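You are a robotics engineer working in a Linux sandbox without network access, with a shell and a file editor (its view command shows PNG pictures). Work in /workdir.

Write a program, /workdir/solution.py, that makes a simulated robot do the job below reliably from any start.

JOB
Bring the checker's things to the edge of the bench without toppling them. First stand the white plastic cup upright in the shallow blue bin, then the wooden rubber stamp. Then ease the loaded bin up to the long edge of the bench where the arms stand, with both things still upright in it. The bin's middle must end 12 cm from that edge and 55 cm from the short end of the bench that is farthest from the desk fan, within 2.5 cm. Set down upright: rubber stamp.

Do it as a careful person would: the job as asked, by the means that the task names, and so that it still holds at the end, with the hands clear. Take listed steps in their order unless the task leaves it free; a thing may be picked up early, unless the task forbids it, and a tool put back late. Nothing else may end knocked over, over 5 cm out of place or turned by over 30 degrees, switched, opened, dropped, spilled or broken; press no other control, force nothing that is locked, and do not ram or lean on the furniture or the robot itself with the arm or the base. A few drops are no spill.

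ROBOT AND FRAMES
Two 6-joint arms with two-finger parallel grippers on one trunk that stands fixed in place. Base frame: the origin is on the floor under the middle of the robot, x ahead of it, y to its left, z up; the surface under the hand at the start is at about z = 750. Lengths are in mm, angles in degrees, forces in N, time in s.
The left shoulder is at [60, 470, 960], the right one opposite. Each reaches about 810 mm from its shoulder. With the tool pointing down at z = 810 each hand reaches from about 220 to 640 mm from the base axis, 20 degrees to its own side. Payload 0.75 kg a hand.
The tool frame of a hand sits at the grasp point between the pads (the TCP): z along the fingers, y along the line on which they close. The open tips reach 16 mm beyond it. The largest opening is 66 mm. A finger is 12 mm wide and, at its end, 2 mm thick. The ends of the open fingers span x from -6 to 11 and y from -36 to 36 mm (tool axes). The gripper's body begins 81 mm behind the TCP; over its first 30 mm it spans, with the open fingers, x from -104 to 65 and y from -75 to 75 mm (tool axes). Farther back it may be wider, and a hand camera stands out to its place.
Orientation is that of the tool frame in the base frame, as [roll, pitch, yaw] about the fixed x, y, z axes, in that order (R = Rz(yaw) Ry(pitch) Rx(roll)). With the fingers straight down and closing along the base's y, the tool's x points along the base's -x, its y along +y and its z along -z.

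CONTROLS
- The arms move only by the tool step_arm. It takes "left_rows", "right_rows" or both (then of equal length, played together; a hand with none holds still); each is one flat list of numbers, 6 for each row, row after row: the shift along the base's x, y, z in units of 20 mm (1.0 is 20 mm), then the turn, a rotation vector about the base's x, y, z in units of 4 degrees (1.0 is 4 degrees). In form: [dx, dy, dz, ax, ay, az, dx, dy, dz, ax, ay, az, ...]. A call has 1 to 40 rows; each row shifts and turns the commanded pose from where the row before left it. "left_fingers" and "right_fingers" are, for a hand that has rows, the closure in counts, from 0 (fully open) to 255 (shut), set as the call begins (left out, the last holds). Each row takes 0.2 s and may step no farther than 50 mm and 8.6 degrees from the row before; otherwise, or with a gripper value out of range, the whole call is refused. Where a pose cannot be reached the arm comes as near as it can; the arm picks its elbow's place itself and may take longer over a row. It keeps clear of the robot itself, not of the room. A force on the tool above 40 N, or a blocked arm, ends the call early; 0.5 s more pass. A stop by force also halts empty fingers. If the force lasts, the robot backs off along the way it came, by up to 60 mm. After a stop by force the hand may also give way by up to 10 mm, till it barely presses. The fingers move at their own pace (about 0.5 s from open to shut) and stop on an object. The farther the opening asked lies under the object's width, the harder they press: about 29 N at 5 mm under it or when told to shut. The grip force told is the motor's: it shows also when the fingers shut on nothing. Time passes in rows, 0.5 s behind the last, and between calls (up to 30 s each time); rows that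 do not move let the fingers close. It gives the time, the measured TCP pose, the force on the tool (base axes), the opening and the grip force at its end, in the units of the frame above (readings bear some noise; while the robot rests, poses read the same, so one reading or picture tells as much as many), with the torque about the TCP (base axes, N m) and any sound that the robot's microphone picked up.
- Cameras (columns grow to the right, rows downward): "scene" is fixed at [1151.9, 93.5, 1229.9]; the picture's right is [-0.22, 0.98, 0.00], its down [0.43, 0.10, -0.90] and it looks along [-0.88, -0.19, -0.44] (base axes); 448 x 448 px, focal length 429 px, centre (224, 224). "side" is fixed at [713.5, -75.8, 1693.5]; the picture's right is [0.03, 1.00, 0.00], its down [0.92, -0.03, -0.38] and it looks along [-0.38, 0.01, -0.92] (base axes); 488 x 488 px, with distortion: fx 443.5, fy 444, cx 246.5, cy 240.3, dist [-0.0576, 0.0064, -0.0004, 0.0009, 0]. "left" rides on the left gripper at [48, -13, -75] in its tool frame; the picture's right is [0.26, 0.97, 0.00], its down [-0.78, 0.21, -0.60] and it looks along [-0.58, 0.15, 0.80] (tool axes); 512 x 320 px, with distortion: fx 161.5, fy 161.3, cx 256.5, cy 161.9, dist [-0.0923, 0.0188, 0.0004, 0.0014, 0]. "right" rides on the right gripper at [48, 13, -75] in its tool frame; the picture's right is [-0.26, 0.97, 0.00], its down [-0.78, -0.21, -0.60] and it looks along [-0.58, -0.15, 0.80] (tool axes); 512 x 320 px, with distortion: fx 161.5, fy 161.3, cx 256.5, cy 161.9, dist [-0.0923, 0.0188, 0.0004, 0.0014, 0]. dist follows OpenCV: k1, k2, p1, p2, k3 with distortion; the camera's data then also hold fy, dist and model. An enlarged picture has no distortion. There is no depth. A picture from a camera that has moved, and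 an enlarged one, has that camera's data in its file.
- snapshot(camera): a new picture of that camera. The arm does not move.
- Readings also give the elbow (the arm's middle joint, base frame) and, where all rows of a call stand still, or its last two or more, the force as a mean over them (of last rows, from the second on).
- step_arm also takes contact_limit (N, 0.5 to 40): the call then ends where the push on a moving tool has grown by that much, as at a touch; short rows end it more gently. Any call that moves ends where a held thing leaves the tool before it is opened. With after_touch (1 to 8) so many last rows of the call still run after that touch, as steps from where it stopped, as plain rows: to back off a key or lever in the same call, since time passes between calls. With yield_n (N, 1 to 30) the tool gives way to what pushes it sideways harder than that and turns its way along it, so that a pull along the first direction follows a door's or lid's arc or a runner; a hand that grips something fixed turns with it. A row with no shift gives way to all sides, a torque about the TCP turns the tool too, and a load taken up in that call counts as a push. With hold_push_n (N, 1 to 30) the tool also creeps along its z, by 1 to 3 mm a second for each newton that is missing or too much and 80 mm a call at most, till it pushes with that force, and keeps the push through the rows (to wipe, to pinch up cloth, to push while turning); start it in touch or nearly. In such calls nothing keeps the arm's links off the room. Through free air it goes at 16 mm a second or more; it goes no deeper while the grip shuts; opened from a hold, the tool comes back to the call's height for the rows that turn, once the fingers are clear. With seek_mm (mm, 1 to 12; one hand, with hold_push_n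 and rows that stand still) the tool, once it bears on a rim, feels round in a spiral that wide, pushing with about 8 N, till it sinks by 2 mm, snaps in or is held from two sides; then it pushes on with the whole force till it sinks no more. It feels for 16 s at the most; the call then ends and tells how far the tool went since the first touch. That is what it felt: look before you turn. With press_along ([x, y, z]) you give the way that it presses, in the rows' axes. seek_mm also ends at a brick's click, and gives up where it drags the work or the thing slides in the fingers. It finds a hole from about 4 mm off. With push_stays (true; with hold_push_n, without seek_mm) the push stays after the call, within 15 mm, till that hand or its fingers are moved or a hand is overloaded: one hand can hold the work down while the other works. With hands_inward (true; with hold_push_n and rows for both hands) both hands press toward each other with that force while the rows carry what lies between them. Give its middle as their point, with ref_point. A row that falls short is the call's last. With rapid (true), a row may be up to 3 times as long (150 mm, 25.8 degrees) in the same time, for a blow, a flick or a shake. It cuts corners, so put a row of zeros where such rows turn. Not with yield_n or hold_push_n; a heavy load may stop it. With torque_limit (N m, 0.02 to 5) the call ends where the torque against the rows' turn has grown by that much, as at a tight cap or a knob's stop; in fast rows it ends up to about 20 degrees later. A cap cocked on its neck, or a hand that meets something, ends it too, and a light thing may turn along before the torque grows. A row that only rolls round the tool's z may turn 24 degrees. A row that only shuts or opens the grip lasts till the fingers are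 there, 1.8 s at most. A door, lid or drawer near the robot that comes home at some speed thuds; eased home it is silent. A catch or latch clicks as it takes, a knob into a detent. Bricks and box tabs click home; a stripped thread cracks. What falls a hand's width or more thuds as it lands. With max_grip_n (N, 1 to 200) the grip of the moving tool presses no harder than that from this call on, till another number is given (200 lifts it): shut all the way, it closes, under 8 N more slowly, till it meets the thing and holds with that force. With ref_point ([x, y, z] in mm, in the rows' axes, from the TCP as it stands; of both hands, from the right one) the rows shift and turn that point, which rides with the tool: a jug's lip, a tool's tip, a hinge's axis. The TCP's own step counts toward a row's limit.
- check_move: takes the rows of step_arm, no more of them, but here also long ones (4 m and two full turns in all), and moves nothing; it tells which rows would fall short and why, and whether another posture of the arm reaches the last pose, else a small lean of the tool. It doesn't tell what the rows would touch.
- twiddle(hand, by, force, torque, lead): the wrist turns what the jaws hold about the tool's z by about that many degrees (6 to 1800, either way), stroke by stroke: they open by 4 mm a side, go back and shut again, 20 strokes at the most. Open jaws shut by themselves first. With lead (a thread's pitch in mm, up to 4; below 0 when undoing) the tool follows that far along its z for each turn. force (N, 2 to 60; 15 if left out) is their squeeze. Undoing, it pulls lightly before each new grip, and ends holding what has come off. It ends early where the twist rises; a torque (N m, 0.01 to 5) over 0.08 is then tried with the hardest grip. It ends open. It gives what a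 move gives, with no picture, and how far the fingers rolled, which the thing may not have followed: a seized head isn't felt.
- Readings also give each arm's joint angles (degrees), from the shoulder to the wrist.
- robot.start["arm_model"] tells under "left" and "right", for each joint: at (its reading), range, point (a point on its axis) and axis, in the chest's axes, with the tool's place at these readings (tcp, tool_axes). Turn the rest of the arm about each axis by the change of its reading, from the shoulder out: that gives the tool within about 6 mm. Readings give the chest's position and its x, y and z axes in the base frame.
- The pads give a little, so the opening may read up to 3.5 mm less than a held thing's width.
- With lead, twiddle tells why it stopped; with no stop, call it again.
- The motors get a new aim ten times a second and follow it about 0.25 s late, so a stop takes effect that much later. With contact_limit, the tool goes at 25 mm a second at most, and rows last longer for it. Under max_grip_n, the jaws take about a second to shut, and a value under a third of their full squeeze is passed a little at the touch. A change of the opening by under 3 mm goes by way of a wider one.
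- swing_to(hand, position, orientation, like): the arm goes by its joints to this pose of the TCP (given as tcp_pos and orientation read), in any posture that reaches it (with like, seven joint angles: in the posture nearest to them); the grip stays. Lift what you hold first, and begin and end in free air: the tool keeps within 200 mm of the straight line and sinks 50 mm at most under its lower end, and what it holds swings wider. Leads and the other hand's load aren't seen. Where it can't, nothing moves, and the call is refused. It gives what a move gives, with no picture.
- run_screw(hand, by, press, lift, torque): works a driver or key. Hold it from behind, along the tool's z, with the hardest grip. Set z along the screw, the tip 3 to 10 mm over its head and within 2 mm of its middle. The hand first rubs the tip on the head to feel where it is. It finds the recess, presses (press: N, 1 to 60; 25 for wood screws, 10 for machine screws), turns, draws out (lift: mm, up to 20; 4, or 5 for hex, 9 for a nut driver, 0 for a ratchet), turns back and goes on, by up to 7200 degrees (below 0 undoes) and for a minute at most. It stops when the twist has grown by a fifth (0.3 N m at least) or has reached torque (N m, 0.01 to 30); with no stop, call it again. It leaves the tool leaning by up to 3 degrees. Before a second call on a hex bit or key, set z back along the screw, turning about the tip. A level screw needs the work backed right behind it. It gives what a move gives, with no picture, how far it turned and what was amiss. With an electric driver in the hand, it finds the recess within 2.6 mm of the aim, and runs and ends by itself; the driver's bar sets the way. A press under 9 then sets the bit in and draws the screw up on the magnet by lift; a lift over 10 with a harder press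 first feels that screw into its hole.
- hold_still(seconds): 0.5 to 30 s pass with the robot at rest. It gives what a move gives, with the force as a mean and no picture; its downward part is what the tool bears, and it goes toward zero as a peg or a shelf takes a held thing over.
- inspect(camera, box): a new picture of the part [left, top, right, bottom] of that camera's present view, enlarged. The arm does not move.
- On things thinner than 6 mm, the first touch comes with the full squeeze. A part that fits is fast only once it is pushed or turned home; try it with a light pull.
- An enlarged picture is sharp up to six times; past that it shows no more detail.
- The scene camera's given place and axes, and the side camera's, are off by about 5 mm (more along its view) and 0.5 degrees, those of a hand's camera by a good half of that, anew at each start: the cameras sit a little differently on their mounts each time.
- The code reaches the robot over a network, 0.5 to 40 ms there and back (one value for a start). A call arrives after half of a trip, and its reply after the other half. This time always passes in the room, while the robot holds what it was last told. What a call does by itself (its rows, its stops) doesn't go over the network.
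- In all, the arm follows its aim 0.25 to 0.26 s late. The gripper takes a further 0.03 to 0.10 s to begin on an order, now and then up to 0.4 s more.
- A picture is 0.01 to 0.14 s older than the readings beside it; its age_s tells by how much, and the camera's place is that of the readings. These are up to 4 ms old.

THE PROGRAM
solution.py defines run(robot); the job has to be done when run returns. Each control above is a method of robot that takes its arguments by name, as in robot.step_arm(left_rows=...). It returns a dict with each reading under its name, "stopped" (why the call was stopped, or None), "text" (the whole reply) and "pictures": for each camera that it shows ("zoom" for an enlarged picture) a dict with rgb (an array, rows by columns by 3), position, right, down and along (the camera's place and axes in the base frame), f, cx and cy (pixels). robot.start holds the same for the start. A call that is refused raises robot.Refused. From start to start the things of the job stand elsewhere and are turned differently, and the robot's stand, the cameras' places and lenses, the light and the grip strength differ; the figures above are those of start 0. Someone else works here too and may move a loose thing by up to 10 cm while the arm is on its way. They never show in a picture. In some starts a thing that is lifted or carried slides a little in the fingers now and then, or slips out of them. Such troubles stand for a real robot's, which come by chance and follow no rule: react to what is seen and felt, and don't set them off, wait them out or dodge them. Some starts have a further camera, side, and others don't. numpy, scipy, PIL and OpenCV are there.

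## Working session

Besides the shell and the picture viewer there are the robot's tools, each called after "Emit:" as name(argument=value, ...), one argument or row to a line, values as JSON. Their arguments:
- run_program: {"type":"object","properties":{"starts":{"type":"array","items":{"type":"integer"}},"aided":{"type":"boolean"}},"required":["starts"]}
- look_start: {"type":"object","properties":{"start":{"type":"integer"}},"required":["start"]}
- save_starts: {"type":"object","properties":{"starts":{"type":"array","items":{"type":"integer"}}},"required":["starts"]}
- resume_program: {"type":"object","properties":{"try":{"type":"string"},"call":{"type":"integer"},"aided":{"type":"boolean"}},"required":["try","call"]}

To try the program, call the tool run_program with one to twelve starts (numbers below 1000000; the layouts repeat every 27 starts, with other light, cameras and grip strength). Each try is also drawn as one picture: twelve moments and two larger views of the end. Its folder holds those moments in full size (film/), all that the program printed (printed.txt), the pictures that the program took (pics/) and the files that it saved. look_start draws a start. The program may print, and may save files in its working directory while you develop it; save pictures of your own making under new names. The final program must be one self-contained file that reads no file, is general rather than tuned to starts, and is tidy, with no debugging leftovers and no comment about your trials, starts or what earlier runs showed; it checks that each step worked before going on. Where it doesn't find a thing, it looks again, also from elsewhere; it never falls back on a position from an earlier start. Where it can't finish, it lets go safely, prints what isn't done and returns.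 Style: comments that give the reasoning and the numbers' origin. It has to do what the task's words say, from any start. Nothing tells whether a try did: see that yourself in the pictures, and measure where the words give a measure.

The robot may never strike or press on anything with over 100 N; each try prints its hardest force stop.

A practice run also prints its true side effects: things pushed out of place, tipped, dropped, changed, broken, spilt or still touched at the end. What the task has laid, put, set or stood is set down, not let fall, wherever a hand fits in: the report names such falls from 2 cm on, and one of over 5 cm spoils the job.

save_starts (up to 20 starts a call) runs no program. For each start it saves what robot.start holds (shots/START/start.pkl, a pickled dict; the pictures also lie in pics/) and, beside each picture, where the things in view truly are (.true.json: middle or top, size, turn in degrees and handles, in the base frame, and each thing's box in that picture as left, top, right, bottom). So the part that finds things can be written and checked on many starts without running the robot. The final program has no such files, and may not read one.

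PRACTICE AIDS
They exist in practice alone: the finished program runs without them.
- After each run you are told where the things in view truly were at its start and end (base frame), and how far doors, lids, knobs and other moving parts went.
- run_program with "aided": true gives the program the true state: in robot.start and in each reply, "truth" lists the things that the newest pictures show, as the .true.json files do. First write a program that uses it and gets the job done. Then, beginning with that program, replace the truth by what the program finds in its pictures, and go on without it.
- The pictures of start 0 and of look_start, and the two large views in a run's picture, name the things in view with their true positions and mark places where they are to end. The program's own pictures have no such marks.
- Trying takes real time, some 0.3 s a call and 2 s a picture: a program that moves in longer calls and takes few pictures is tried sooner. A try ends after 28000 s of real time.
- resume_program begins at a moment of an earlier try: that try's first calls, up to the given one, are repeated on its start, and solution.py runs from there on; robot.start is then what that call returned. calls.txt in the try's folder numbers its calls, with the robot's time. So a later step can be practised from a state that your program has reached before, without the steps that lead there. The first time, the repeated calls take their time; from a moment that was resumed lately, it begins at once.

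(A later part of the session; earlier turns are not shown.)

```bash
cd /workdir && sed -n 1240,1560p solution.py
```

```text
    return grips


def plan_taking(thing, grips, others):
    """The best way to take the thing with one of the grips, turned about the thing's axis as suits the arm."""
    # The turns count from the way up, or the jaws might not close level on a lying thing.
    axes = thing.R @ turn(UP * np.arctan2(thing.R[2, 1], thing.R[2, 0]) * thing.lying) @ TURNS
    best = None
    for cost, arm, R, p in sorted(grips, key=lambda grip: grip.cost):
        # The taking only adds to a grip's cost, so dearer grips than the best way need not be tried.
        if best is None or cost < best.cost:
            options = [(cost, about @ R, thing.p + about @ p) for about in axes]
            best = cheapest([best, choose(arm, options, OPENING[thing.shape], others, back=way_back(thing))])
    return best


def room_round(place, things):
    """The room between the things and a cup, the wider of the two, stood at the place."""
    ring = place + lathe([(34, 15), (34, 40)], 12)
    return min([distance_to(thing, ring).min() for thing in things], default=np.inf)


def free_in_bin(bin_, others, along=range(-88, 89, 22)):
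    """Spots on the bin's floor, 15 mm or more from its walls, at these places along its length."""
    spots = []
    for offset in itertools.product(range(-40, 41, 20), along, [BIN_FLOOR]):
        place = bin_.placed(offset)
        room = room_round(place, [other for other in others if other is not bin_])
        if room > 20:
            spots.append(Spot(2 * ramp(room, 60, 20), place))
    return spots


def spots_in_bin(arms, shape, things):
    """The stamp may stand on any free spot. The cup goes to the end away from the stamp, which need not then be
    carried over it, and each of its spots bears the cost of the stamp's way in."""
    bin_ = things[BIN]
    if shape is STAMP:
        return free_in_bin(bin_, [things[CUP]])
    end = np.copysign(88, (things[CUP].p - things[STAMP].p) @ bin_.R[:, 1])
    spots = []
    for spot in free_in_bin(bin_, [things[STAMP]], [end]):
        loaded = [bin_, Thing(CUP, np.eye(3), spot.p)]
        # Twice the slack, since the cup too will come out a little off; 20 is above the cost of any grip.
        grip = cheapest(grips_toward(arms, STAMP, free_in_bin(bin_, loaded), loaded, 2 * SLACK))
        spots.append(Spot(spot.cost + (grip.cost if grip else 20), spot.p))
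    return spots


def plan_transfer(arms, thing, onward, others, lane_x):
    """How to take a standing thing, and the spots on the bench to stand it on first, if no onward grip can take it.

    Such relay spots lie in the bare lane along the near edge that the bin is to slide through."""
    direct = plan_taking(thing, onward, others)
    # Gripping twice is worth it only if it spares the arm both its full stretch (3) and a tilt of 40 degrees (4).
    detour = 7
    if direct and direct.cost < cheapest(onward).cost + detour:
        return direct, None
    spots = []
    for x, y in itertools.product((lane_x - 20, lane_x + 30), range(-200, 201, 50)):
        place = np.array([x, y, BENCH_Z])
        if room_round(place, others) > 40:
            again = plan_taking(Thing(thing.shape, np.eye(3), place), onward, others)
            if again:
                spots.append(Spot(again.cost + detour, place))
    relay = plan_taking(thing, grips_toward(arms, thing.shape, spots, others), others)
    best = cheapest([direct, relay])
    if best is None:
        raise Trouble(f"no hand can bring the {thing.shape.name} to the bin")
    return best, None if best is direct else spots


def plan_righting(arms, thing, others):
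    """How to take a lying thing so as to stand it up where it lies, if there is room, and the spots for that."""
    places = [np.r_[thing.middle[:2] + offset, BENCH_Z] for offset in itertools.product((-30, 0, 30), repeat=2)]
    # The bench begins some 50 mm beyond the robot's table, and the thing must stand well on it.
    spots = [Spot(np.sum((place - thing.middle)[:2] ** 2) / 50 ** 2, place)
             for place in places if room_round(place, others) > 30 and place[0] > TABLE_X + 100]
    return plan_taking(thing, grips_toward(arms, thing.shape, spots, others, lying=True), others), spots


def plan_laying_clear(arms, thing, others, lane_x):
    """How to take a lying thing, best from straight above, and spots in the lane where it could then be stood up."""
    # The tool's lean from the vertical counts by its sine, which is 0.35 for 20 degrees.
    grips = [Way((R[2, 2] / 0.35) ** 2, arm, R, p) for arm in arms for _, R, p in grips_on(thing.shape, True)]
    way, spots = plan_taking(thing, grips, others), []
    places = [np.array([lane_x, way.arm.side * y, BENCH_Z]) for y in (200, 300, 400)] if way else []
    for place, about in itertools.product([each for each in places if room_round(each, others) > 40][:1], TURNS[::2]):
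        turned = thing.moved(about, 0)
        laid = turned.moved(np.eye(3), place - np.r_[turned.middle[:2], turned.lowest])
        righting, _ = plan_righting(arms, laid, others)
        if righting:
            spots.append(Spot(righting.cost, laid.p, [laid.R]))
    return way if spots else None, spots


def pinches_on(bin_, shift):
    """Poses (cost, R, p) that pinch the bin's rim. Best is to pull it by its leading wall, in line with its middle."""
    for k, sign in itertools.product((0, 1), (1, -1)):
        normal, along = sign * bin_.R[:, k], bin_.R[:, 1 - k]
        # 75 mm along a wall the fingers are still clear of the rounded corner.
        for offset, flip, tilt in itertools.product(range(-75, 76, 15), (1, -1), range(-20, 31, 10)):
            place = normal * (BIN_SIZE[k] - BIN_LIP) / 2 + along * offset
            lever = np.cross(place, unit(shift))[2]
            cost = (lever / 25) ** 2 + 6 * (place @ shift < 0) + (tilt / 20) ** 2
            if cost < 12:
                yaw = np.degrees(np.arctan2(*(flip * normal)[1::-1])) - 90
                # The rim is a band 15 mm high, and the pads cover all of it.
                yield cost, pointing(yaw, tilt), bin_.p + place + (BIN_TOP - 12) * UP


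def plan_slide(arms, bin_, goal, things):
    """How to pinch the bin, and how far to slide it: first out from among the things behind, then along the edge."""
    shift = np.r_[goal - bin_.p[:2], 0]
    toward_robot = min((sign * bin_.R[:, k] for k in (0, 1) for sign in (1, -1)), key=lambda axis: axis[0])
    if shift @ toward_robot > 40:
        shift = toward_robot * (shift @ toward_robot)
    # If no hand reaches all the way with ease, one goes part of it.
    plans = []
    for arm, share in itertools.product(arms, (1, 0.75, 0.5, 0.3)):
        options = [(cost + 12 * (1 - share), R, p) for cost, R, p in pinches_on(bin_, shift)
                   if arm.stretch(R, p + share * shift) < STRETCH]
        way = choose(arm, options, OPENING[BIN], things)
        if way:
            plans.append((way, share * shift))
    if not plans:
        raise Trouble("no hand can slide the bin")
    return min(plans, key=lambda plan: plan[0].cost)


# ---------------------------------------------------------------------------------------------------------------------
# The job
# ---------------------------------------------------------------------------------------------------------------------

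# The part of the bench in which the hands can work.
WORK_LOW, WORK_HIGH = np.array([190.0, -650.0]), np.array([700.0, 650.0])
# A thing that is really there matches over 0.6 of its outline, a chance likeness about 0.4.
# Just where it is expected, at its last place or in the fingers, there is no room for chance and less will do.
SEEN, SEEN_AS_EXPECTED = 0.5, 0.38
# What the opening reads on the cup's wall, the stamp's knob and the bin's rim; shut on nothing it reads 0.
GRIPPED = {CUP: (1.0, 12.0), STAMP: (12.0, 34.0), BIN: (3.0, 22.0)}
# A thing that has slid this far in the fingers has used up half of its hold.
SLID = 11.0
# An idle hand waits here, beside the work and out of the cameras' way.
PARK = np.array([310.0, 560.0, 1060.0])
# The job allows the bin 25 mm; most of that is kept for the error of the map.
GOAL_WITHIN, GOAL_ALLOWED = 7.0, 18.0

# A grip as it was made: the arm, the tool's pose, and the thing as it then stood.
Grip = collections.namedtuple("Grip", "arm R p found")


class Job:
    """Does, again and again, the first step that the pictures show as not yet done."""

    def __init__(self, robot):
        self.room = Room(robot)
        self.arms = list(self.room.arms.values())
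        self.things = {}
        self.goal = None
        # Set by a trouble, till all things have been seen again.
        self.unsure = False
        # Grows whenever a grip turns out too tight, so that the next plan is another.
        self.slack = SLACK
        # While the fingers are on a thing: the grip, and the thing's pose in tool axes.
        self.grip = self.held = None

    # Seeing

    def others(self, shape):
        return [thing for other, thing in self.things.items() if other is not shape]

    def locate(self, shape, views, anywhere=False):
        """Finds the thing in the views, near where it was or anywhere. Gives whether it did."""
        views, last = among(self.others(shape), views), self.things.get(shape)
        found = []
        if last:
            # Someone may move it by 100 mm, and it may fall over from there.
            found = [fit(last, views)] + search(shape, views, last.middle[:2] - 160, last.middle[:2] + 160)
        if anywhere:
            found += search(shape, views, WORK_LOW, WORK_HIGH)

        def doubt(thing):
            """Having tipped or gone far needs better evidence than having stayed."""
            tipped = thing.lying and not (last and last.lying)
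            gone = np.linalg.norm(thing.middle - last.middle) if last else 0
            return 0.1 * tipped + np.interp(gone, (3, 10, 160, 400), (0, 0.04, 0.06, 0.12))

        best = max(found, key=lambda thing: thing.quality - doubt(thing), default=None)
        if best is None:
            return False
        stayed = last and np.linalg.norm(best.middle - last.middle) < 5
        if best.quality < (SEEN_AS_EXPECTED if stayed else SEEN + min(doubt(best), 0.08)):
            return False
        if shape is BIN and last:
            self.shift_bin(best.p - last.p)
        self.things[shape] = best
        return True

    def shift_bin(self, shift):
        """Notes that the bin has moved, with what stands in it."""
        bin_ = self.things[BIN]
        for shape, thing in self.things.items():
            if over_bin(bin_, thing.middle) and thing.lowest < BENCH_Z + 15:
                self.things[shape] = thing.moved(np.eye(3), shift)

    def look_at(self, shape, arm):
        """Finds the thing anew. Gives how far it is from where it was last seen."""
        last = self.things[shape]
        # A thing that is just being moved shows at another place in each picture, so there are several tries.
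        for _ in range(3):
            if self.locate(shape, self.room.pictures(arm)):
                return np.linalg.norm(self.things[shape].middle - last.middle)
        raise Trouble(f"the {shape.name} is not where it was")

    def look_over(self):
        """Finds all three things from above, from more and more viewpoints."""
        for arm in self.arms:
            self.rise(arm)
        views = []
        for k, pose in enumerate(((370, 170, 1060), (470, 190, 1060), (380, 400, 1060), (520, 330, 1040, 0, 15))):
            views += self.room.from_both_hands(*pose) + self.room.pictures()
            missing = [shape.name for shape in (BIN, CUP, STAMP) if not self.locate(shape, views, anywhere=k > 1)]
            if not missing:
                return
        raise Trouble("not to be seen: " + ", ".join(missing))

    def get_bearings(self, height):
        """Maps the bench, and finds the things and the bin's goal on it."""
        views = self.room.survey(height)
        # Tilted back, the hand cameras see the bench's near edge.
        for y in (480, 150):
            views += self.room.from_both_hands(330, y, height - 20, 0, -20)
        self.things = {}
        self.locate(BIN, views, anywhere=True)
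        if self.locate(CUP, views, anywhere=True):
            self.room.balance(views, lambda own: white_on(self.things[CUP], own))
        self.locate(STAMP, views, anywhere=True)
        self.goal = find_goal(views, side_without_fan(self.room))
        if len(self.things) < 3:
            self.look_over()

    def see_in_hand(self):
        """Checks that the thing is still in the hand and finds how it has slid. Gives the pictures."""
        shape, views = self.held.shape, self.room.pictures(self.grip.arm)
        R, p = self.grip.arm.pose
        thing = self.things[shape] = self.held.moved(R, p)
        self.check_grip()
        # Between flat pads it can slide along them and swing about the closing line, and hardly any other way.
        shifts = [np.r_[axis, 0, 0, 0] for axis in (R * [4, 1, 5]).T]
        twists = np.radians([R[:, 0], 6 * R[:, 1], 4 * thing.R[:, 2]])
        give = np.r_[shifts, np.c_[np.cross(twists, thing.middle - p), twists]].T
        seen = among(self.others(shape), views)
        # A long slide is out of one fit's reach, so lower and swung poses are tried too, but must fit clearly better.
        best = None
        for drop, swing in itertools.product((0, 10, 20), np.radians((0, -12, 12))):
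            swung = turn(swing * R[:, 1])
            # Hanging free, it has twice the freedom of a standing thing, so twice as much of it has to show.
            other = fit(thing.moved(swung, p - swung @ p - drop * UP), seen, (8, 5, 3, 3), give, enough=0.8)
            if best is None or other.quality > best.quality + 0.05:
                best = other
        # Where it is too hidden to tell, the last pose stands.
        if best.quality > SEEN_AS_EXPECTED:
            # Nothing slides upward, but the fit may creep that way, as the hand's camera looks along the thing.
            best = best.moved(np.eye(3), min(thing.middle[2] - best.middle[2], 0) * UP)
            self.things[shape], self.held = best, best.moved(*inverse(R, p))
        return views

    # Handling

    def rise(self, arm):
        R, p = arm.pose
        if p[2] < TRAVEL_Z - 10:
            above = hover_over(p, 0)
            arm.move(arm.eased(R, above), above, speed=120, tries=2)

    def park(self, arm):
        self.rise(arm)
        place = PARK * [1, arm.side, 1]
        if arm.off(pointing(0), place) > 40:
            arm.move(pointing(0), place, speed=220, tries=1)

    def holds(self):
        low, high = GRIPPED[self.held.shape]
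        return low < self.grip.arm.gap < high

    def check_grip(self):
        if not self.holds():
            raise Trouble(f"the {self.held.shape.name} is not in the grip")

    def take(self, shape, way):
        """Grips the thing. Gives False, with nothing touched, if it was moved meanwhile."""
        _, arm, R, p = way
        for other in self.arms:
            if other is not arm:
                self.park(other)
        planned, back = self.things[shape], way_back(self.things[shape])
        arm.fingers(OPENING[shape])
        arm.move(R, hover_over(p, back=back), within=5)
        # It goes down only to a thing that two looks show at the same place.
        for _ in range(6):
            if self.look_at(shape, arm) < 2.5:
                break
        # Errors within the jaws' room are taken up on the way; after larger ones the grip is planned anew.
        for distance, speed, within in ((NEAR, 100, 3), (0, 60, 2)):
            error = self.things[shape].middle - planned.middle
            if np.linalg.norm(error) > 15:
                self.rise(arm)
                return False
            arm.move(R, p + error + distance * back, speed, within)
            if self.look_at(shape, arm) > 6:
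                self.withdraw(arm, back)
                return False
        p = p + self.things[shape].middle - planned.middle
        if arm.off(R, p) > 2.5:
            arm.move(R, p, speed=60, within=2)
        # 8 mm is a third of the deepest grip's reserve; a hand that is farther off would hold by its tips alone.
        if arm.off(R, p) > 8:
            self.withdraw(arm, back)
            raise Trouble(f"the hand does not get down to the {shape.name}")
        self.grip = Grip(arm, *arm.pose, self.things[shape])
```

```bash
cd /workdir && sed -n 1560,1800p solution.py
```

```text
        self.grip = Grip(arm, *arm.pose, self.things[shape])
        self.held = self.things[shape].moved(*inverse(*arm.pose))
        arm.fingers(0)
        self.check_grip()
        return True

    def withdraw(self, arm, back):
        R, p = arm.pose
        above = hover_over(p, back=back)
        arm.move(R, p + NEAR * back, speed=60, tries=1)
        arm.move(arm.eased(R, above), above, speed=120, tries=1)

    def release(self):
        shape, arm = self.held.shape, self.grip.arm
        arm.fingers(OPENING[shape])
        self.grip = self.held = None
        self.withdraw(arm, way_back(self.things[shape]))

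    def tool_for(self, target):
        """The pose of the tool that brings the held thing to the target's pose."""
        R = target.R @ self.held.R.T
        return R, target.p - R @ self.held.p

    def lift(self, height):
        """Lifts the gripped thing. If it slides far in the fingers, it is put back for a new grip: gives False."""
        arm, R, p, found = self.grip
        # The first 25 mm try the grip while a fall would do no harm.
        for rise, speed in ((25, 60), (height, 120)):
            arm.move(R, p + rise * UP, speed)
            self.see_in_hand()
            if np.linalg.norm(self.held.placed(found.local(p))) > SLID:
                self.put_back()
                return False
        return True

    def carry(self, spots, height):
        """Sets the lifted thing on the best of the spots."""
        shape, arm = self.held.shape, self.grip.arm
        # The way is planned anew as long as the bin turns out to have been moved, or the thing to have swung.
        for _ in range(5):
            bin_, others = self.things[BIN], self.others(shape)
            ways = (plan_setting(arm, shape, *inverse(self.held.R, self.held.p), spots, others, slack)
                    for slack in (SLACK, 0, -SLACK))
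            way = next(filter(None, ways), None)
            if way is None:
                self.slack += SLACK
                raise Trouble(f"there is no way to set the {shape.name} down")
            target = self.held.moved(way.R, way.p)
            arm.move(way.R, way.p + height * UP, speed=150, within=6)
            if not self.locate(BIN, self.see_in_hand()):
                self.look_at(BIN, arm)
            # Leaning the hand by 4 degrees to make up for a swing takes the 5 mm of room that were planned round it.
            lean = np.degrees(np.arccos(min(self.tool_for(target)[0][:, 2] @ way.R[:, 2], 1)))
            if np.linalg.norm(self.things[BIN].p - bin_.p) > 5:
                spots = spots_in_bin(self.arms, shape, self.things)
            elif lean < 4:
                self.set_down(target)
                return
        raise Trouble(f"the bin or the {shape.name} does not keep still")

    def set_down(self, target):
        """Lowers the held thing to the target's pose, and lets go only once it is seen or felt to be down."""
        shape, arm = target.shape, self.grip.arm
        # It stops 20 mm above the floor for a look.
        R, p = self.tool_for(target)
        arm.move(R, p + min(20, self.things[shape].lowest - target.lowest) * UP, speed=80, within=3, tries=3)
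        self.see_in_hand()
        # From here the hand only sinks, since it has no room to lean; a thing that leans a little rights itself.
        # Each step aims 1 mm under the floor. What the hand falls short of that adds up: friction takes
        # the first 6 mm, and the rest is a push of about 1 N a mm. So 12 mm mean that the floor bears it.
        short = 0.0
        for _ in range(4):
            aim = p + (target.lowest - 1 - self.held.moved(R, p).lowest) * UP
            arm.move(R, aim, speed=40, tries=1)
            short += arm.pose[1][2] - aim[2]
            self.see_in_hand()
            thing = self.things[shape]
            above = thing.lowest - target.lowest
            if short > 12 or above < 3:
                break
        if short > 8:
            # The push is taken back, or the hand would sink as it opens.
            R, p = arm.pose
            arm.move(R, p + (short - 6) * UP, speed=40, tries=1)
        # The pictures may miss a slide by some 15 mm; stopped higher up, it rests on something else.
        if above > 15:
            raise Trouble(f"the {shape.name} does not come down")
        self.things[shape] = target.moved(np.eye(3), (thing.middle - target.middle) * [1, 1, 0])
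        self.release()
        self.look_at(shape, arm)

    def put_back(self):
        """Sets the held thing down as it was found; from afar it comes back at carrying height."""
        arm, found = self.grip.arm, self.grip.found
        (R, p), (now_R, now_p) = self.tool_for(found), arm.pose
        if np.linalg.norm((now_p - p)[:2]) > 20:
            top = max(now_p[2], p[2] + CARRY)
            arm.move(now_R, np.r_[now_p[:2], top], speed=100)
            arm.move(R, np.r_[p[:2], top], speed=120, within=5)
        self.set_down(found)

    def let_go(self):
        """After a trouble: a thing that is still held is put back, and the hand opens and rises."""
        try:
            if self.grip and self.held.shape is not BIN:
                self.things[self.held.shape] = self.held.moved(*self.grip.arm.pose)
                # A stop also halts the fingers, so only shutting them again tells what they hold.
                self.grip.arm.fingers(0)
                if self.holds():
                    self.put_back()
        finally:
            if self.grip:
                self.release()

    # The steps

    def transfer(self, shape, way, spots, height):
        if self.take(shape, way) and self.lift(height):
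            self.carry(spots, height)

    def bring_to_bin(self, shape):
        """Takes the thing one stage further: up on its foot, to a relay spot or into the bin."""
        thing, others = self.things[shape], self.others(shape)
        if thing.lying:
            self.stand_up(shape)
            return
        in_bin = spots_in_bin(self.arms, shape, self.things)
        onward = grips_toward(self.arms, shape, in_bin, others, self.slack)
        if not onward:
            self.draw_bin_nearer()
            return
        way, relay = plan_transfer(self.arms, thing, onward, others, self.goal[0])
        self.transfer(shape, way, relay or in_bin, CARRY)

    def stand_up(self, shape):
        """Stands a fallen thing up where it lies. If there is no room for that, it is first laid in the open."""
        thing, others = self.things[shape], self.others(shape)
        (way, spots), height = plan_righting(self.arms, thing, others), RIGHTING_LIFT
        if way is None:
            (way, spots), height = plan_laying_clear(self.arms, thing, others, self.goal[0]), CARRY
        if way:
            self.transfer(shape, way, spots, height)
        elif over_bin(self.things[BIN], thing.middle):
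            self.draw_bin_nearer()
        else:
            raise Trouble(f"no hand gets at the fallen {shape.name}")

    def draw_bin_nearer(self):
        """For when no hand reaches far enough into the bin. It comes no nearer to the edge than its goal."""
        bin_ = self.things[BIN]
        nearer = bin_.moved(np.eye(3), np.array([-60.0, 0, 0]))
        outside = [each.middle for each in self.others(BIN) if not over_bin(bin_, each.middle)]
        # 70 mm is the cup's radius and room for a finger.
        if nearer.p[0] < self.goal[0] or any(over_bin(nearer, middle, 70) for middle in outside):
            raise Trouble("no hand reaches into the bin")
        self.slide_bin(nearer.p[:2])

    def slide_bin(self, goal):
        """Pinches the bin's rim and slides it over the cloth, slowly enough that nothing in it rocks."""
        way, shift = plan_slide(self.arms, self.things[BIN], goal, list(self.things.values()))
        if not self.take(BIN, way):
            return
        arm, R, p, _ = self.grip
        # In legs of 45 mm the soft arm stays on the line; 1 mm of lift keeps it from leaning on the rim.
        legs = int(np.linalg.norm(shift) / 45) + 1
        for leg in range(1, legs + 1):
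            before = arm.pose[1]
            arm.move(R, p + shift * leg / legs + UP, speed=50, within=4 if leg == legs else 15)
            self.shift_bin((arm.pose[1] - before) * [1, 1, 0])
            self.check_grip()
        self.release()
        self.look_over()

    def stands_in_bin(self, shape):
        if shape not in self.things or BIN not in self.things:
            return False
        thing = self.things[shape]
        return (thing.tilt < 10 and thing.lowest < BENCH_Z + 15
                and over_bin(self.things[BIN], thing.p, -BIN_LIP - 10))

    def bin_within(self, distance):
        if self.goal is None or BIN not in self.things:
            return False
        return np.linalg.norm(self.things[BIN].p[:2] - self.goal) < distance

    def work(self):
        """Five rounds would do; the rest are for relays, moved things and second tries."""
        troubles = 0
        for _ in range(30):
            try:
                if self.goal is None:
                    # Each new survey is made from another height.
                    self.get_bearings(1080 + 30 * (troubles % 3))
                elif self.unsure:
                    self.let_go()
                    self.look_over()
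                elif not self.stands_in_bin(CUP):
                    self.bring_to_bin(CUP)
                elif not self.stands_in_bin(STAMP):
                    self.bring_to_bin(STAMP)
                elif not self.bin_within(GOAL_WITHIN):
                    self.slide_bin(self.goal)
                else:
                    return
                self.unsure = False
            except Trouble as trouble:
                print("Looking again:", trouble)
                troubles, self.unsure = troubles + 1, True
                if troubles == 8:
                    return

    def finish(self):
        """Clears the hands and tells how the job stands."""
        try:
            self.let_go()
            for arm in self.arms:
                self.park(arm)
        except Trouble as trouble:
            print("The hands may not be clear:", trouble)
        undone = [f"the {each.name} does not stand in the bin" for each in (CUP, STAMP) if not self.stands_in_bin(each)]
        if not self.bin_within(GOAL_ALLOWED):
            undone.append("the bin is not at its place")
        if self.unsure:
            undone.append("the end state could not be checked")
        print("Not done: " + "; ".join(undone) if undone else "Done: cup and stamp stand in the bin at its place.")


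def run(robot):
    job = Job(robot)
    try:
        job.work()
    except Exception as fault:
        # Even an unforeseen fault must end with the hands clear and a report.
        print("Stopped by a fault:", repr(fault))
        job.unsure = True
    job.finish()
```

Emit:
run_program(
  starts=[155,156,157,158,159,160,161,162,163,164,165,166],
)

```text
start 155: the program ran to its end; ended at 275 s after 238 calls; force stops 0; side effects: none; picture: runs/028_start155/film.png
truly, at the start (base frame, mm): reject cup middle [298.0, -392.0, 800.0], turned -86.0 degrees; shallow blue bin top [625.0, -111.0, 754.0], turned 180.0 degrees; rubber stamp middle [439.0, 181.0, 788.0], turned 115.0 degrees; shallow bin middle [625.0, -111.0, 789.0], turned 180.0 degrees; bare bench strip top [370.0, -150.0, 750.0], turned 90.0 degrees; nozzle cap middle [635.0, -415.0, 838.0], turned 65.0 degrees; dial middle [555.0, 200.0, 798.0], turned to 0.0 degrees (shut 0.0, open 355.0); fresh glue bottle middle [635.0, -415.0, 798.0], turned 65.0 degrees; clockwork timer middle [555.0, 200.0, 767.0], turned -110.0 degrees; nozzle cap middle [700.0, -470.0, 838.0], turned 115.0 degrees; fresh glue bottle middle [700.0, -470.0, 798.0], turned 115.0 degrees; batch card middle [570.0, 340.0, 751.0], turned 94.0 degrees; tyre bag middle [793.0, -362.0, 775.0]
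truly, at the end (base frame, mm): reject cup middle [403.0, -8.0, 804.0], turned -49.0 degrees; shallow blue bin top [359.0, 81.0, 754.0], turned 180.0 degrees; rubber stamp middle [315.0, 13.0, 792.0], turned 60.0 degrees; shallow bin middle [359.0, 81.0, 789.0], turned 180.0 degrees; bare bench strip top [370.0, -150.0, 750.0], turned 90.0 degrees; nozzle cap middle [635.0, -415.0, 838.0], turned 65.0 degrees; ink pad middle [595.0, 485.0, 758.0], turned 90.0 degrees
truly, parts that move: dial turns from 0 (shut) to 355 (open) degrees: 0 at the start, 0 to 0 on the way, 0 at the end; bench scale tare button slides from 0 (shut) to 2 (open) mm: -0 at the start, -0 to -0 on the way, -0 at the end
Done: cup and stamp stand in the bin at its place.

start 156: the program ran to its end; ended at 235 s after 205 calls; force stops 0; side effects: none; picture: runs/028_start156/film.png
truly, at the start (base frame, mm): reject cup middle [417.0, -233.0, 800.0], turned -141.0 degrees; shallow blue bin top [558.0, 27.0, 754.0], turned -180.0 degrees; rubber stamp middle [223.0, 208.0, 788.0], turned 151.0 degrees; shallow bin middle [558.0, 27.0, 789.0], turned -180.0 degrees; bare bench strip top [320.0, -100.0, 750.0], turned 90.0 degrees; dial middle [505.0, 250.0, 798.0], turned to 0.0 degrees (shut 0.0, open 355.0); clockwork timer middle [505.0, 250.0, 767.0], turned -110.0 degrees; batch card middle [520.0, 390.0, 751.0], turned 94.0 degrees; nozzle cap middle [585.0, -365.0, 838.0], turned 65.0 degrees; fresh glue bottle middle [585.0, -365.0, 798.0], turned 65.0 degrees; plastic flower middle [723.0, 321.0, 752.0], turned 153.0 degrees
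truly, at the end (base frame, mm): reject cup middle [299.0, 38.0, 804.0], turned -112.0 degrees; shallow blue bin top [314.0, 128.0, 754.0], turned -179.0 degrees; rubber stamp middle [271.0, 215.0, 792.0], turned 105.0 degrees; shallow bin middle [314.0, 128.0, 789.0], turned -179.0 degrees; bare bench strip top [320.0, -100.0, 750.0], turned 90.0 degrees; bench scale tare button middle [529.0, -645.0, 769.0], slid to -0.0 (shut 0.0, open 2.0); ink pad middle [545.0, 535.0, 758.0], turned 90.0 degrees; nozzle cap middle [585.0, -365.0, 838.0], turned 65.0 degrees; batch card middle [520.0, 390.0, 751.0], turned 94.0 degrees; bench scale middle [615.0, -590.0, 759.0], turned -90.0 degrees; nozzle cap middle [650.0, -420.0, 838.0], turned 115.0 degrees; fresh glue bottle middle [585.0, -365.0, 798.0], turned 65.0 degrees; desk fan vanes middle [611.0, -876.0, 1015.0], turned to 0.0 degrees (shut 0.0, open 180.0); dial middle [505.0, 250.0, 798.0], turned to 0.0 degrees (shut 0.0, open 355.0)
truly, parts that move: dial turns from 0 (shut) to 355 (open) degrees: 0 at the start, 0 to 0 on the way, 0 at the end; bench scale tare button slides from 0 (shut) to 2 (open) mm: -0 at the start, -0 to -0 on the way, -0 at the end; desk fan vanes turns from 0 (shut) to 180 (open) degrees: 0 at the start, 0 to 0 on the way, 0 at the end
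Done: cup and stamp stand in the bin at its place.

start 157: the program ran to its end; ended at 293 s after 257 calls; force stops 0; side effects: none; picture: runs/028_start157/film.png
truly, at the start (base frame, mm): reject cup middle [410.0, -389.0, 800.0], turned 54.0 degrees; shallow blue bin top [586.0, -159.0, 754.0], turned 180.0 degrees; rubber stamp middle [365.0, 352.0, 788.0], turned -91.0 degrees; shallow bin middle [586.0, -159.0, 789.0], turned 180.0 degrees; bare bench strip top [320.0, -100.0, 750.0], turned 90.0 degrees; dial middle [505.0, 250.0, 798.0], turned to 0.0 degrees (shut 0.0, open 355.0); nozzle cap middle [585.0, -365.0, 838.0], turned 65.0 degrees; clockwork timer middle [505.0, 250.0, 767.0], turned -110.0 degrees; fresh glue bottle middle [585.0, -365.0, 798.0], turned 65.0 degrees; nozzle cap middle [650.0, -420.0, 838.0], turned 115.0 degrees; fresh glue bottle middle [650.0, -420.0, 798.0], turned 115.0 degrees; batch card middle [520.0, 390.0, 751.0], turned 94.0 degrees; tyre bag middle [743.0, -312.0, 775.0]
truly, at the end (base frame, mm): reject cup middle [271.0, 39.0, 804.0], turned 52.0 degrees; shallow blue bin top [309.0, 128.0, 754.0], turned 179.0 degrees; rubber stamp middle [272.0, 174.0, 792.0], turned 179.0 degrees; shallow bin middle [309.0, 128.0, 789.0], turned 179.0 degrees; bare bench strip top [320.0, -100.0, 750.0], turned 90.0 degrees; bench scale tare button middle [529.0, -645.0, 769.0], slid to -0.0 (shut 0.0, open 2.0); ink pad middle [545.0, 535.0, 758.0], turned 90.0 degrees; nozzle cap middle [585.0, -365.0, 838.0], turned 65.0 degrees; batch card middle [520.0, 390.0, 751.0], turned 94.0 degrees; bench scale middle [615.0, -590.0, 759.0], turned -90.0 degrees; nozzle cap middle [650.0, -420.0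, 838.0], turned 115.0 degrees; fresh glue bottle middle [585.0, -365.0, 798.0], turned 65.0 degrees; desk fan vanes middle [611.0, -877.0, 1015.0], turned to 0.0 degrees (shut 0.0, open 180.0); dial middle [505.0, 250.0, 798.0], turned to 0.0 degrees (shut 0.0, open 355.0)
truly, parts that move: dial turns from 0 (shut) to 355 (open) degrees: 0 at the start, 0 to 0 on the way, 0 at the end; bench scale tare button slides from 0 (shut) to 2 (open) mm: -0 at the start, -0 to -0 on the way, -0 at the end; desk fan vanes turns from 0 (shut) to 180 (open) degrees: 0 at the start, 0 to 0 on the way, 0 at the end
Done: cup and stamp stand in the bin at its place.

start 158: the program ran to its end; ended at 279 s after 238 calls; force stops 0; side effects: none; picture: runs/028_start158/film.png
truly, at the start (base frame, mm): reject cup middle [394.0, -361.0, 800.0], turned 131.0 degrees; shallow blue bin top [576.0, -167.0, 754.0], turned 180.0 degrees; rubber stamp middle [331.0, 272.0, 788.0], turned 2.0 degrees; shallow bin middle [576.0, -167.0, 789.0], turned 180.0 degrees; bare bench strip top [370.0, -100.0, 750.0], turned 90.0 degrees; nozzle cap middle [635.0, -365.0, 838.0], turned 65.0 degrees; fresh glue bottle middle [635.0, -365.0, 798.0], turned 65.0 degrees; dial middle [555.0, 250.0, 798.0], turned to 0.0 degrees (shut 0.0, open 355.0); clockwork timer middle [555.0, 250.0, 767.0], turned -110.0 degrees; nozzle cap middle [700.0, -420.0, 838.0], turned 115.0 degrees; fresh glue bottle middle [700.0, -420.0, 798.0], turned 115.0 degrees
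truly, at the end (base frame, mm): reject cup middle [378.0, 39.0, 804.0], turned 180.0 degrees; shallow blue bin top [356.0, 129.0, 754.0], turned 180.0 degrees; rubber stamp middle [310.0, 151.0, 792.0], turned -56.0 degrees; shallow bin middle [356.0, 129.0, 789.0], turned 180.0 degrees; bare bench strip top [370.0, -100.0, 750.0], turned 90.0 degrees; ink pad middle [595.0, 535.0, 758.0], turned 90.0 degrees; batch card middle [570.0, 390.0, 751.0], turned 94.0 degrees; nozzle cap middle [635.0, -365.0, 838.0], turned 65.0 degrees
truly, parts that move: dial turns from 0 (shut) to 355 (open) degrees: 0 at the start, 0 to 0 on the way, 0 at the end; bench scale tare button slides from 0 (shut) to 2 (open) mm: -0 at the start, -0 to -0 on the way, -0 at the end
Done: cup and stamp stand in the bin at its place.

start 159: the program ran to its end; ended at 240 s after 192 calls; force stops 0; side effects: none; picture: runs/028_start159/film.png
truly, at the start (base frame, mm): reject cup middle [314.0, -113.0, 800.0], turned 87.0 degrees; shallow blue bin top [572.0, -1.0, 754.0], turned 180.0 degrees; rubber stamp middle [339.0, 169.0, 788.0], turned 75.0 degrees; shallow bin middle [572.0, -1.0, 789.0], turned 180.0 degrees; bare bench strip top [370.0, -50.0, 750.0], turned 90.0 degrees; dial middle [555.0, 300.0, 798.0], turned to 0.0 degrees (shut 0.0, open 355.0); clockwork timer middle [555.0, 300.0, 767.0], turned -110.0 degrees; nozzle cap middle [635.0, -315.0, 838.0], turned 65.0 degrees; fresh glue bottle middle [635.0, -315.0, 798.0], turned 65.0 degrees
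truly, at the end (base frame, mm): reject cup middle [342.0, 89.0, 804.0], turned 91.0 degrees; shallow blue bin top [357.0, 177.0, 754.0], turned 180.0 degrees; rubber stamp middle [315.0, 245.0, 792.0], turned 104.0 degrees; shallow bin middle [357.0, 177.0, 789.0], turned 180.0 degrees; bare bench strip top [370.0, -50.0, 750.0], turned 90.0 degrees; batch card middle [570.0, 440.0, 751.0], turned 94.0 degrees; ink pad middle [595.0, 585.0, 758.0], turned 90.0 degrees; dial middle [555.0, 300.0, 798.0], turned to 0.0 degrees (shut 0.0, open 355.0)
truly, parts that move: dial turns from 0 (shut) to 355 (open) degrees: 0 at the start, 0 to 0 on the way, 0 at the end; bench scale tare button slides from 0 (shut) to 2 (open) mm: -0 at the start, -0 to -0 on the way, -0 at the end; desk fan vanes turns from 0 (shut) to 180 (open) degrees: 0 at the start, 0 to 0 on the way, 0 at the end
Done: cup and stamp stand in the bin at its place.

start 160: the program ran to its end; ended at 370 s after 271 calls; force stops 0; side effects: stamp tipped; picture: runs/028_start160/film.png
truly, at the start (base frame, mm): reject cup middle [298.0, -228.0, 800.0], turned -127.0 degrees; shallow blue bin top [532.0, -27.0, 754.0], turned 180.0 degrees; rubber stamp middle [347.0, 258.0, 788.0], turned -142.0 degrees; shallow bin middle [532.0, -27.0, 789.0], turned 180.0 degrees; bare bench strip top [320.0, -150.0, 750.0], turned 90.0 degrees; dial middle [505.0, 200.0, 798.0], turned to 0.0 degrees (shut 0.0, open 355.0); clockwork timer middle [505.0, 200.0, 767.0], turned -110.0 degrees; batch card middle [520.0, 340.0, 751.0], turned 94.0 degrees; nozzle cap middle [585.0, -415.0, 838.0], turned 65.0 degrees; fresh glue bottle middle [585.0, -415.0, 798.0], turned 65.0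 degrees; nozzle cap middle [650.0, -470.0, 838.0], turned 115.0 degrees
truly, at the end (base frame, mm): reject cup middle [515.0, -111.0, 804.0], turned -99.0 degrees; shallow blue bin top [532.0, -27.0, 754.0], turned -180.0 degrees; rubber stamp middle [468.0, 66.0, 790.0], turned -144.0 degrees; shallow bin middle [532.0, -27.0, 789.0], turned -180.0 degrees; bare bench strip top [320.0, -150.0, 750.0], turned 90.0 degrees; nozzle cap middle [585.0, -415.0, 838.0], turned 65.0 degrees; ink pad middle [545.0, 485.0, 758.0], turned 90.0 degrees; nozzle cap middle [650.0, -470.0, 838.0], turned 115.0 degrees; fresh glue bottle middle [585.0, -415.0, 798.0], turned 65.0 degrees; bench scale middle [615.0, -640.0, 759.0], turned -90.0 degrees; batch card middle [520.0, 340.0, 751.0], turned 94.0 degrees; fresh glue bottle middle [650.0, -470.0, 798.0], turned 115.0 degrees
truly, parts that move: dial turns from 0 (shut) to 355 (open) degrees: 0 at the start, 0 to 0 on the way, 0 at the end; bench scale tare button slides from 0 (shut) to 2 (open) mm: -0 at the start, -0 to -0 on the way, -0 at the end
Looking again: the stamp is not where it was
Looking again: not to be seen: stamp
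Looking again: not to be seen: stamp
Looking again: not to be seen: stamp
Looking again: not to be seen: stamp
Looking again: not to be seen: stamp
Looking again: not to be seen: stamp
Looking again: not to be seen: stamp
Not done: the bin is not at its place; the end state could not be checked

start 161: the program ran to its end; ended at 240 s after 194 calls; force stops 0; side effects: none; picture: runs/028_start161/film.png
truly, at the start (base frame, mm): reject cup middle [335.0, -234.0, 800.0], turned 169.0 degrees; shallow blue bin top [552.0, -180.0, 754.0], turned -180.0 degrees; rubber stamp middle [357.0, 78.0, 788.0], turned -110.0 degrees; shallow bin middle [552.0, -180.0, 789.0], turned -180.0 degrees; bare bench strip top [370.0, -100.0, 750.0], turned 90.0 degrees; nozzle cap middle [635.0, -365.0, 838.0], turned 65.0 degrees; fresh glue bottle middle [635.0, -365.0, 798.0], turned 65.0 degrees; nozzle cap middle [700.0, -420.0, 838.0], turned 115.0 degrees; fresh glue bottle middle [700.0, -420.0, 798.0], turned 115.0 degrees; dial middle [555.0, 250.0, 798.0], turned to 0.0 degrees (shut 0.0, open 355.0); clockwork timer middle [555.0, 250.0, 767.0], turned -110.0 degrees; tyre bag middle [794.0, -311.0, 775.0]; bench scale middle [665.0, -590.0, 759.0], turned -90.0 degrees
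truly, at the end (base frame, mm): reject cup middle [318.0, 38.0, 804.0], turned 150.0 degrees; shallow blue bin top [356.0, 126.0, 754.0], turned 178.0 degrees; rubber stamp middle [315.0, 171.0, 792.0], turned -153.0 degrees; shallow bin middle [356.0, 126.0, 789.0], turned 178.0 degrees; bare bench strip top [370.0, -100.0, 750.0], turned 90.0 degrees; bench scale tare button middle [579.0, -645.0, 769.0], slid to -0.0 (shut 0.0, open 2.0); ink pad middle [595.0, 535.0, 758.0], turned 90.0 degrees; batch card middle [570.0, 390.0, 751.0], turned 94.0 degrees; nozzle cap middle [635.0, -365.0, 838.0], turned 65.0 degrees
truly, parts that move: dial turns from 0 (shut) to 355 (open) degrees: 0 at the start, 0 to 0 on the way, 0 at the end; bench scale tare button slides from 0 (shut) to 2 (open) mm: -0 at the start, -0 to -0 on the way, -0 at the end
Done: cup and stamp stand in the bin at its place.

start 162: the program ran to its end; ended at 239 s after 196 calls; force stops 0; side effects: none; picture: runs/028_start162/film.png
truly, at the start (base frame, mm): reject cup middle [475.0, -343.0, 800.0], turned 58.0 degrees; shallow blue bin top [555.0, -13.0, 754.0], turned 180.0 degrees; rubber stamp middle [398.0, 232.0, 788.0], turned 142.0 degrees; shallow bin middle [555.0, -13.0, 789.0], turned 180.0 degrees; bare bench strip top [370.0, -100.0, 750.0], turned 90.0 degrees; nozzle cap middle [635.0, -365.0, 838.0], turned 65.0 degrees; dial middle [555.0, 250.0, 798.0], turned to 0.0 degrees (shut 0.0, open 355.0); fresh glue bottle middle [635.0, -365.0, 798.0], turned 65.0 degrees; clockwork timer middle [555.0, 250.0, 767.0], turned -110.0 degrees; nozzle cap middle [700.0, -420.0, 838.0], turned 115.0 degrees; fresh glue bottle middle [700.0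, -420.0, 798.0], turned 115.0 degrees
truly, at the end (base frame, mm): reject cup middle [338.0, 40.0, 804.0], turned 102.0 degrees; shallow blue bin top [358.0, 128.0, 754.0], turned 179.0 degrees; rubber stamp middle [322.0, 194.0, 792.0], turned 164.0 degrees; shallow bin middle [358.0, 128.0, 789.0], turned 179.0 degrees; bare bench strip top [370.0, -100.0, 750.0], turned 90.0 degrees; bench scale tare button middle [579.0, -645.0, 769.0], slid to -0.0 (shut 0.0, open 2.0); ink pad middle [595.0, 535.0, 758.0], turned 90.0 degrees; nozzle cap middle [635.0, -365.0, 838.0], turned 65.0 degrees; batch card middle [570.0, 390.0, 751.0], turned 94.0 degrees
truly, parts that move: dial turns from 0 (shut) to 355 (open) degrees: 0 at the start, 0 to 0 on the way, 0 at the end; bench scale tare button slides from 0 (shut) to 2 (open) mm: -0 at the start, -0 to -0 on the way, -0 at the end
Done: cup and stamp stand in the bin at its place.

start 163: the program ran to its end; ended at 277 s after 239 calls; force stops 0; side effects: none; picture: runs/028_start163/film.png
truly, at the start (base frame, mm): reject cup middle [426.0, -432.0, 800.0], turned -8.0 degrees; shallow blue bin top [567.0, -171.0, 754.0], turned 180.0 degrees; rubber stamp middle [359.0, 212.0, 788.0], turned 106.0 degrees; shallow bin middle [567.0, -171.0, 789.0], turned 180.0 degrees; bare bench strip top [370.0, -150.0, 750.0], turned 90.0 degrees; dial middle [555.0, 200.0, 798.0], turned to 0.0 degrees (shut 0.0, open 355.0); nozzle cap middle [635.0, -415.0, 838.0], turned 65.0 degrees; clockwork timer middle [555.0, 200.0, 767.0], turned -110.0 degrees; fresh glue bottle middle [635.0, -415.0, 798.0], turned 65.0 degrees; nozzle cap middle [700.0, -470.0, 838.0], turned 115.0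 degrees; batch card middle [570.0, 340.0, 751.0], turned 94.0 degrees; fresh glue bottle middle [700.0, -470.0, 798.0], turned 115.0 degrees
truly, at the end (base frame, mm): reject cup middle [369.0, -11.0, 804.0], turned 30.0 degrees; shallow blue bin top [352.0, 79.0, 754.0], turned 178.0 degrees; rubber stamp middle [311.0, 101.0, 792.0], turned 58.0 degrees; shallow bin middle [352.0, 79.0, 789.0], turned 178.0 degrees; bare bench strip top [370.0, -150.0, 750.0], turned 90.0 degrees; nozzle cap middle [635.0, -415.0, 838.0], turned 65.0 degrees; ink pad middle [595.0, 485.0, 758.0], turned 90.0 degrees
truly, parts that move: dial turns from 0 (shut) to 355 (open) degrees: 0 at the start, 0 to 0 on the way, 0 at the end; bench scale tare button slides from 0 (shut) to 2 (open) mm: -0 at the start, -0 to -0 on the way, -0 at the end
Done: cup and stamp stand in the bin at its place.

start 164: the program ran to its end; ended at 241 s after 196 calls; force stops 0; side effects: none; picture: runs/028_start164/film.png
truly, at the start (base frame, mm): reject cup middle [477.0, -367.0, 800.0], turned -57.0 degrees; shallow blue bin top [545.0, -66.0, 754.0], turned -180.0 degrees; rubber stamp middle [337.0, 293.0, 788.0], turned 65.0 degrees; shallow bin middle [545.0, -66.0, 789.0], turned -180.0 degrees; bare bench strip top [370.0, -100.0, 750.0], turned 90.0 degrees; dial middle [555.0, 250.0, 798.0], turned to 0.0 degrees (shut 0.0, open 355.0); clockwork timer middle [555.0, 250.0, 767.0], turned -110.0 degrees; batch card middle [570.0, 390.0, 751.0], turned 94.0 degrees; nozzle cap middle [635.0, -365.0, 838.0], turned 65.0 degrees
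truly, at the end (base frame, mm): reject cup middle [400.0, 39.0, 804.0], turned -9.0 degrees; shallow blue bin top [358.0, 130.0, 754.0], turned 179.0 degrees; rubber stamp middle [338.0, 197.0, 792.0], turned 59.0 degrees; shallow bin middle [358.0, 130.0, 789.0], turned 179.0 degrees; bare bench strip top [370.0, -100.0, 750.0], turned 90.0 degrees; ink pad middle [595.0, 535.0, 758.0], turned 90.0 degrees; batch card middle [570.0, 390.0, 751.0], turned 94.0 degrees; nozzle cap middle [635.0, -365.0, 838.0], turned 65.0 degrees
truly, parts that move: dial turns from 0 (shut) to 355 (open) degrees: 0 at the start, 0 to 0 on the way, 0 at the end; bench scale tare button slides from 0 (shut) to 2 (open) mm: -0 at the start, -0 to -0 on the way, -0 at the end
Done: cup and stamp stand in the bin at its place.

start 165: the program ran to its end; ended at 299 s after 255 calls; force stops 0; side effects: none; picture: runs/028_start165/film.png
truly, at the start (base frame, mm): reject cup middle [299.0, -192.0, 800.0], turned -3.0 degrees; shallow blue bin top [578.0, -143.0, 754.0], turned 180.0 degrees; rubber stamp middle [340.0, 204.0, 788.0], turned 15.0 degrees; shallow bin middle [578.0, -143.0, 789.0], turned 180.0 degrees; bare bench strip top [370.0, -150.0, 750.0], turned 90.0 degrees; dial middle [555.0, 200.0, 798.0], turned to 0.0 degrees (shut 0.0, open 355.0); clockwork timer middle [555.0, 200.0, 767.0], turned -110.0 degrees; nozzle cap middle [635.0, -415.0, 838.0], turned 65.0 degrees; fresh glue bottle middle [635.0, -415.0, 798.0], turned 65.0 degrees; batch card middle [570.0, 340.0, 751.0], turned 94.0 degrees
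truly, at the end (base frame, mm): reject cup middle [318.0, -12.0, 804.0], turned -17.0 degrees; shallow blue bin top [357.0, 77.0, 754.0], turned 179.0 degrees; rubber stamp middle [317.0, 121.0, 792.0], turned -48.0 degrees; shallow bin middle [357.0, 77.0, 789.0], turned 179.0 degrees; bare bench strip top [370.0, -150.0, 750.0], turned 90.0 degrees; nozzle cap middle [635.0, -415.0, 838.0], turned 65.0 degrees; bench scale tare button middle [579.0, -695.0, 769.0], slid to -0.0 (shut 0.0, open 2.0); ink pad middle [595.0, 485.0, 758.0], turned 90.0 degrees; fresh glue bottle middle [635.0, -415.0, 798.0], turned 65.0 degrees
truly, parts that move: dial turns from 0 (shut) to 355 (open) degrees: 0 at the start, 0 to 0 on the way, 0 at the end; bench scale tare button slides from 0 (shut) to 2 (open) mm: -0 at the start, -0 to -0 on the way, -0 at the end
Done: cup and stamp stand in the bin at its place.

start 166: the program ran to its end; ended at 300 s after 254 calls; force stops 0; side effects: none; picture: runs/028_start166/film.png
truly, at the start (base frame, mm): reject cup middle [328.0, -334.0, 800.0], turned -3.0 degrees; shallow blue bin top [617.0, -82.0, 754.0], turned -180.0 degrees; rubber stamp middle [493.0, 209.0, 788.0], turned -69.0 degrees; shallow bin middle [617.0, -82.0, 789.0], turned -180.0 degrees; bare bench strip top [420.0, -100.0, 750.0], turned 90.0 degrees; dial middle [605.0, 250.0, 798.0], turned to 0.0 degrees (shut 0.0, open 355.0); clockwork timer middle [605.0, 250.0, 767.0], turned -110.0 degrees; nozzle cap middle [685.0, -365.0, 838.0], turned 65.0 degrees; fresh glue bottle middle [685.0, -365.0, 798.0], turned 65.0 degrees
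truly, at the end (base frame, mm): reject cup middle [439.0, 37.0, 804.0], turned 30.0 degrees; shallow blue bin top [408.0, 132.0, 754.0], turned 179.0 degrees; rubber stamp middle [363.0, 107.0, 792.0], turned -119.0 degrees; shallow bin middle [408.0, 132.0, 789.0], turned 179.0 degrees; bare bench strip top [420.0, -100.0, 750.0], turned 90.0 degrees; bench scale tare button middle [629.0, -645.0, 769.0], slid to -0.0 (shut 0.0, open 2.0)
truly, parts that move: dial turns from 0 (shut) to 355 (open) degrees: 0 at the start, 0 to 0 on the way, 0 at the end; bench scale tare button slides from 0 (shut) to 2 (open) mm: -0 at the start, -0 to -0 on the way, -0 at the end
Done: cup and stamp stand in the bin at its place.
```

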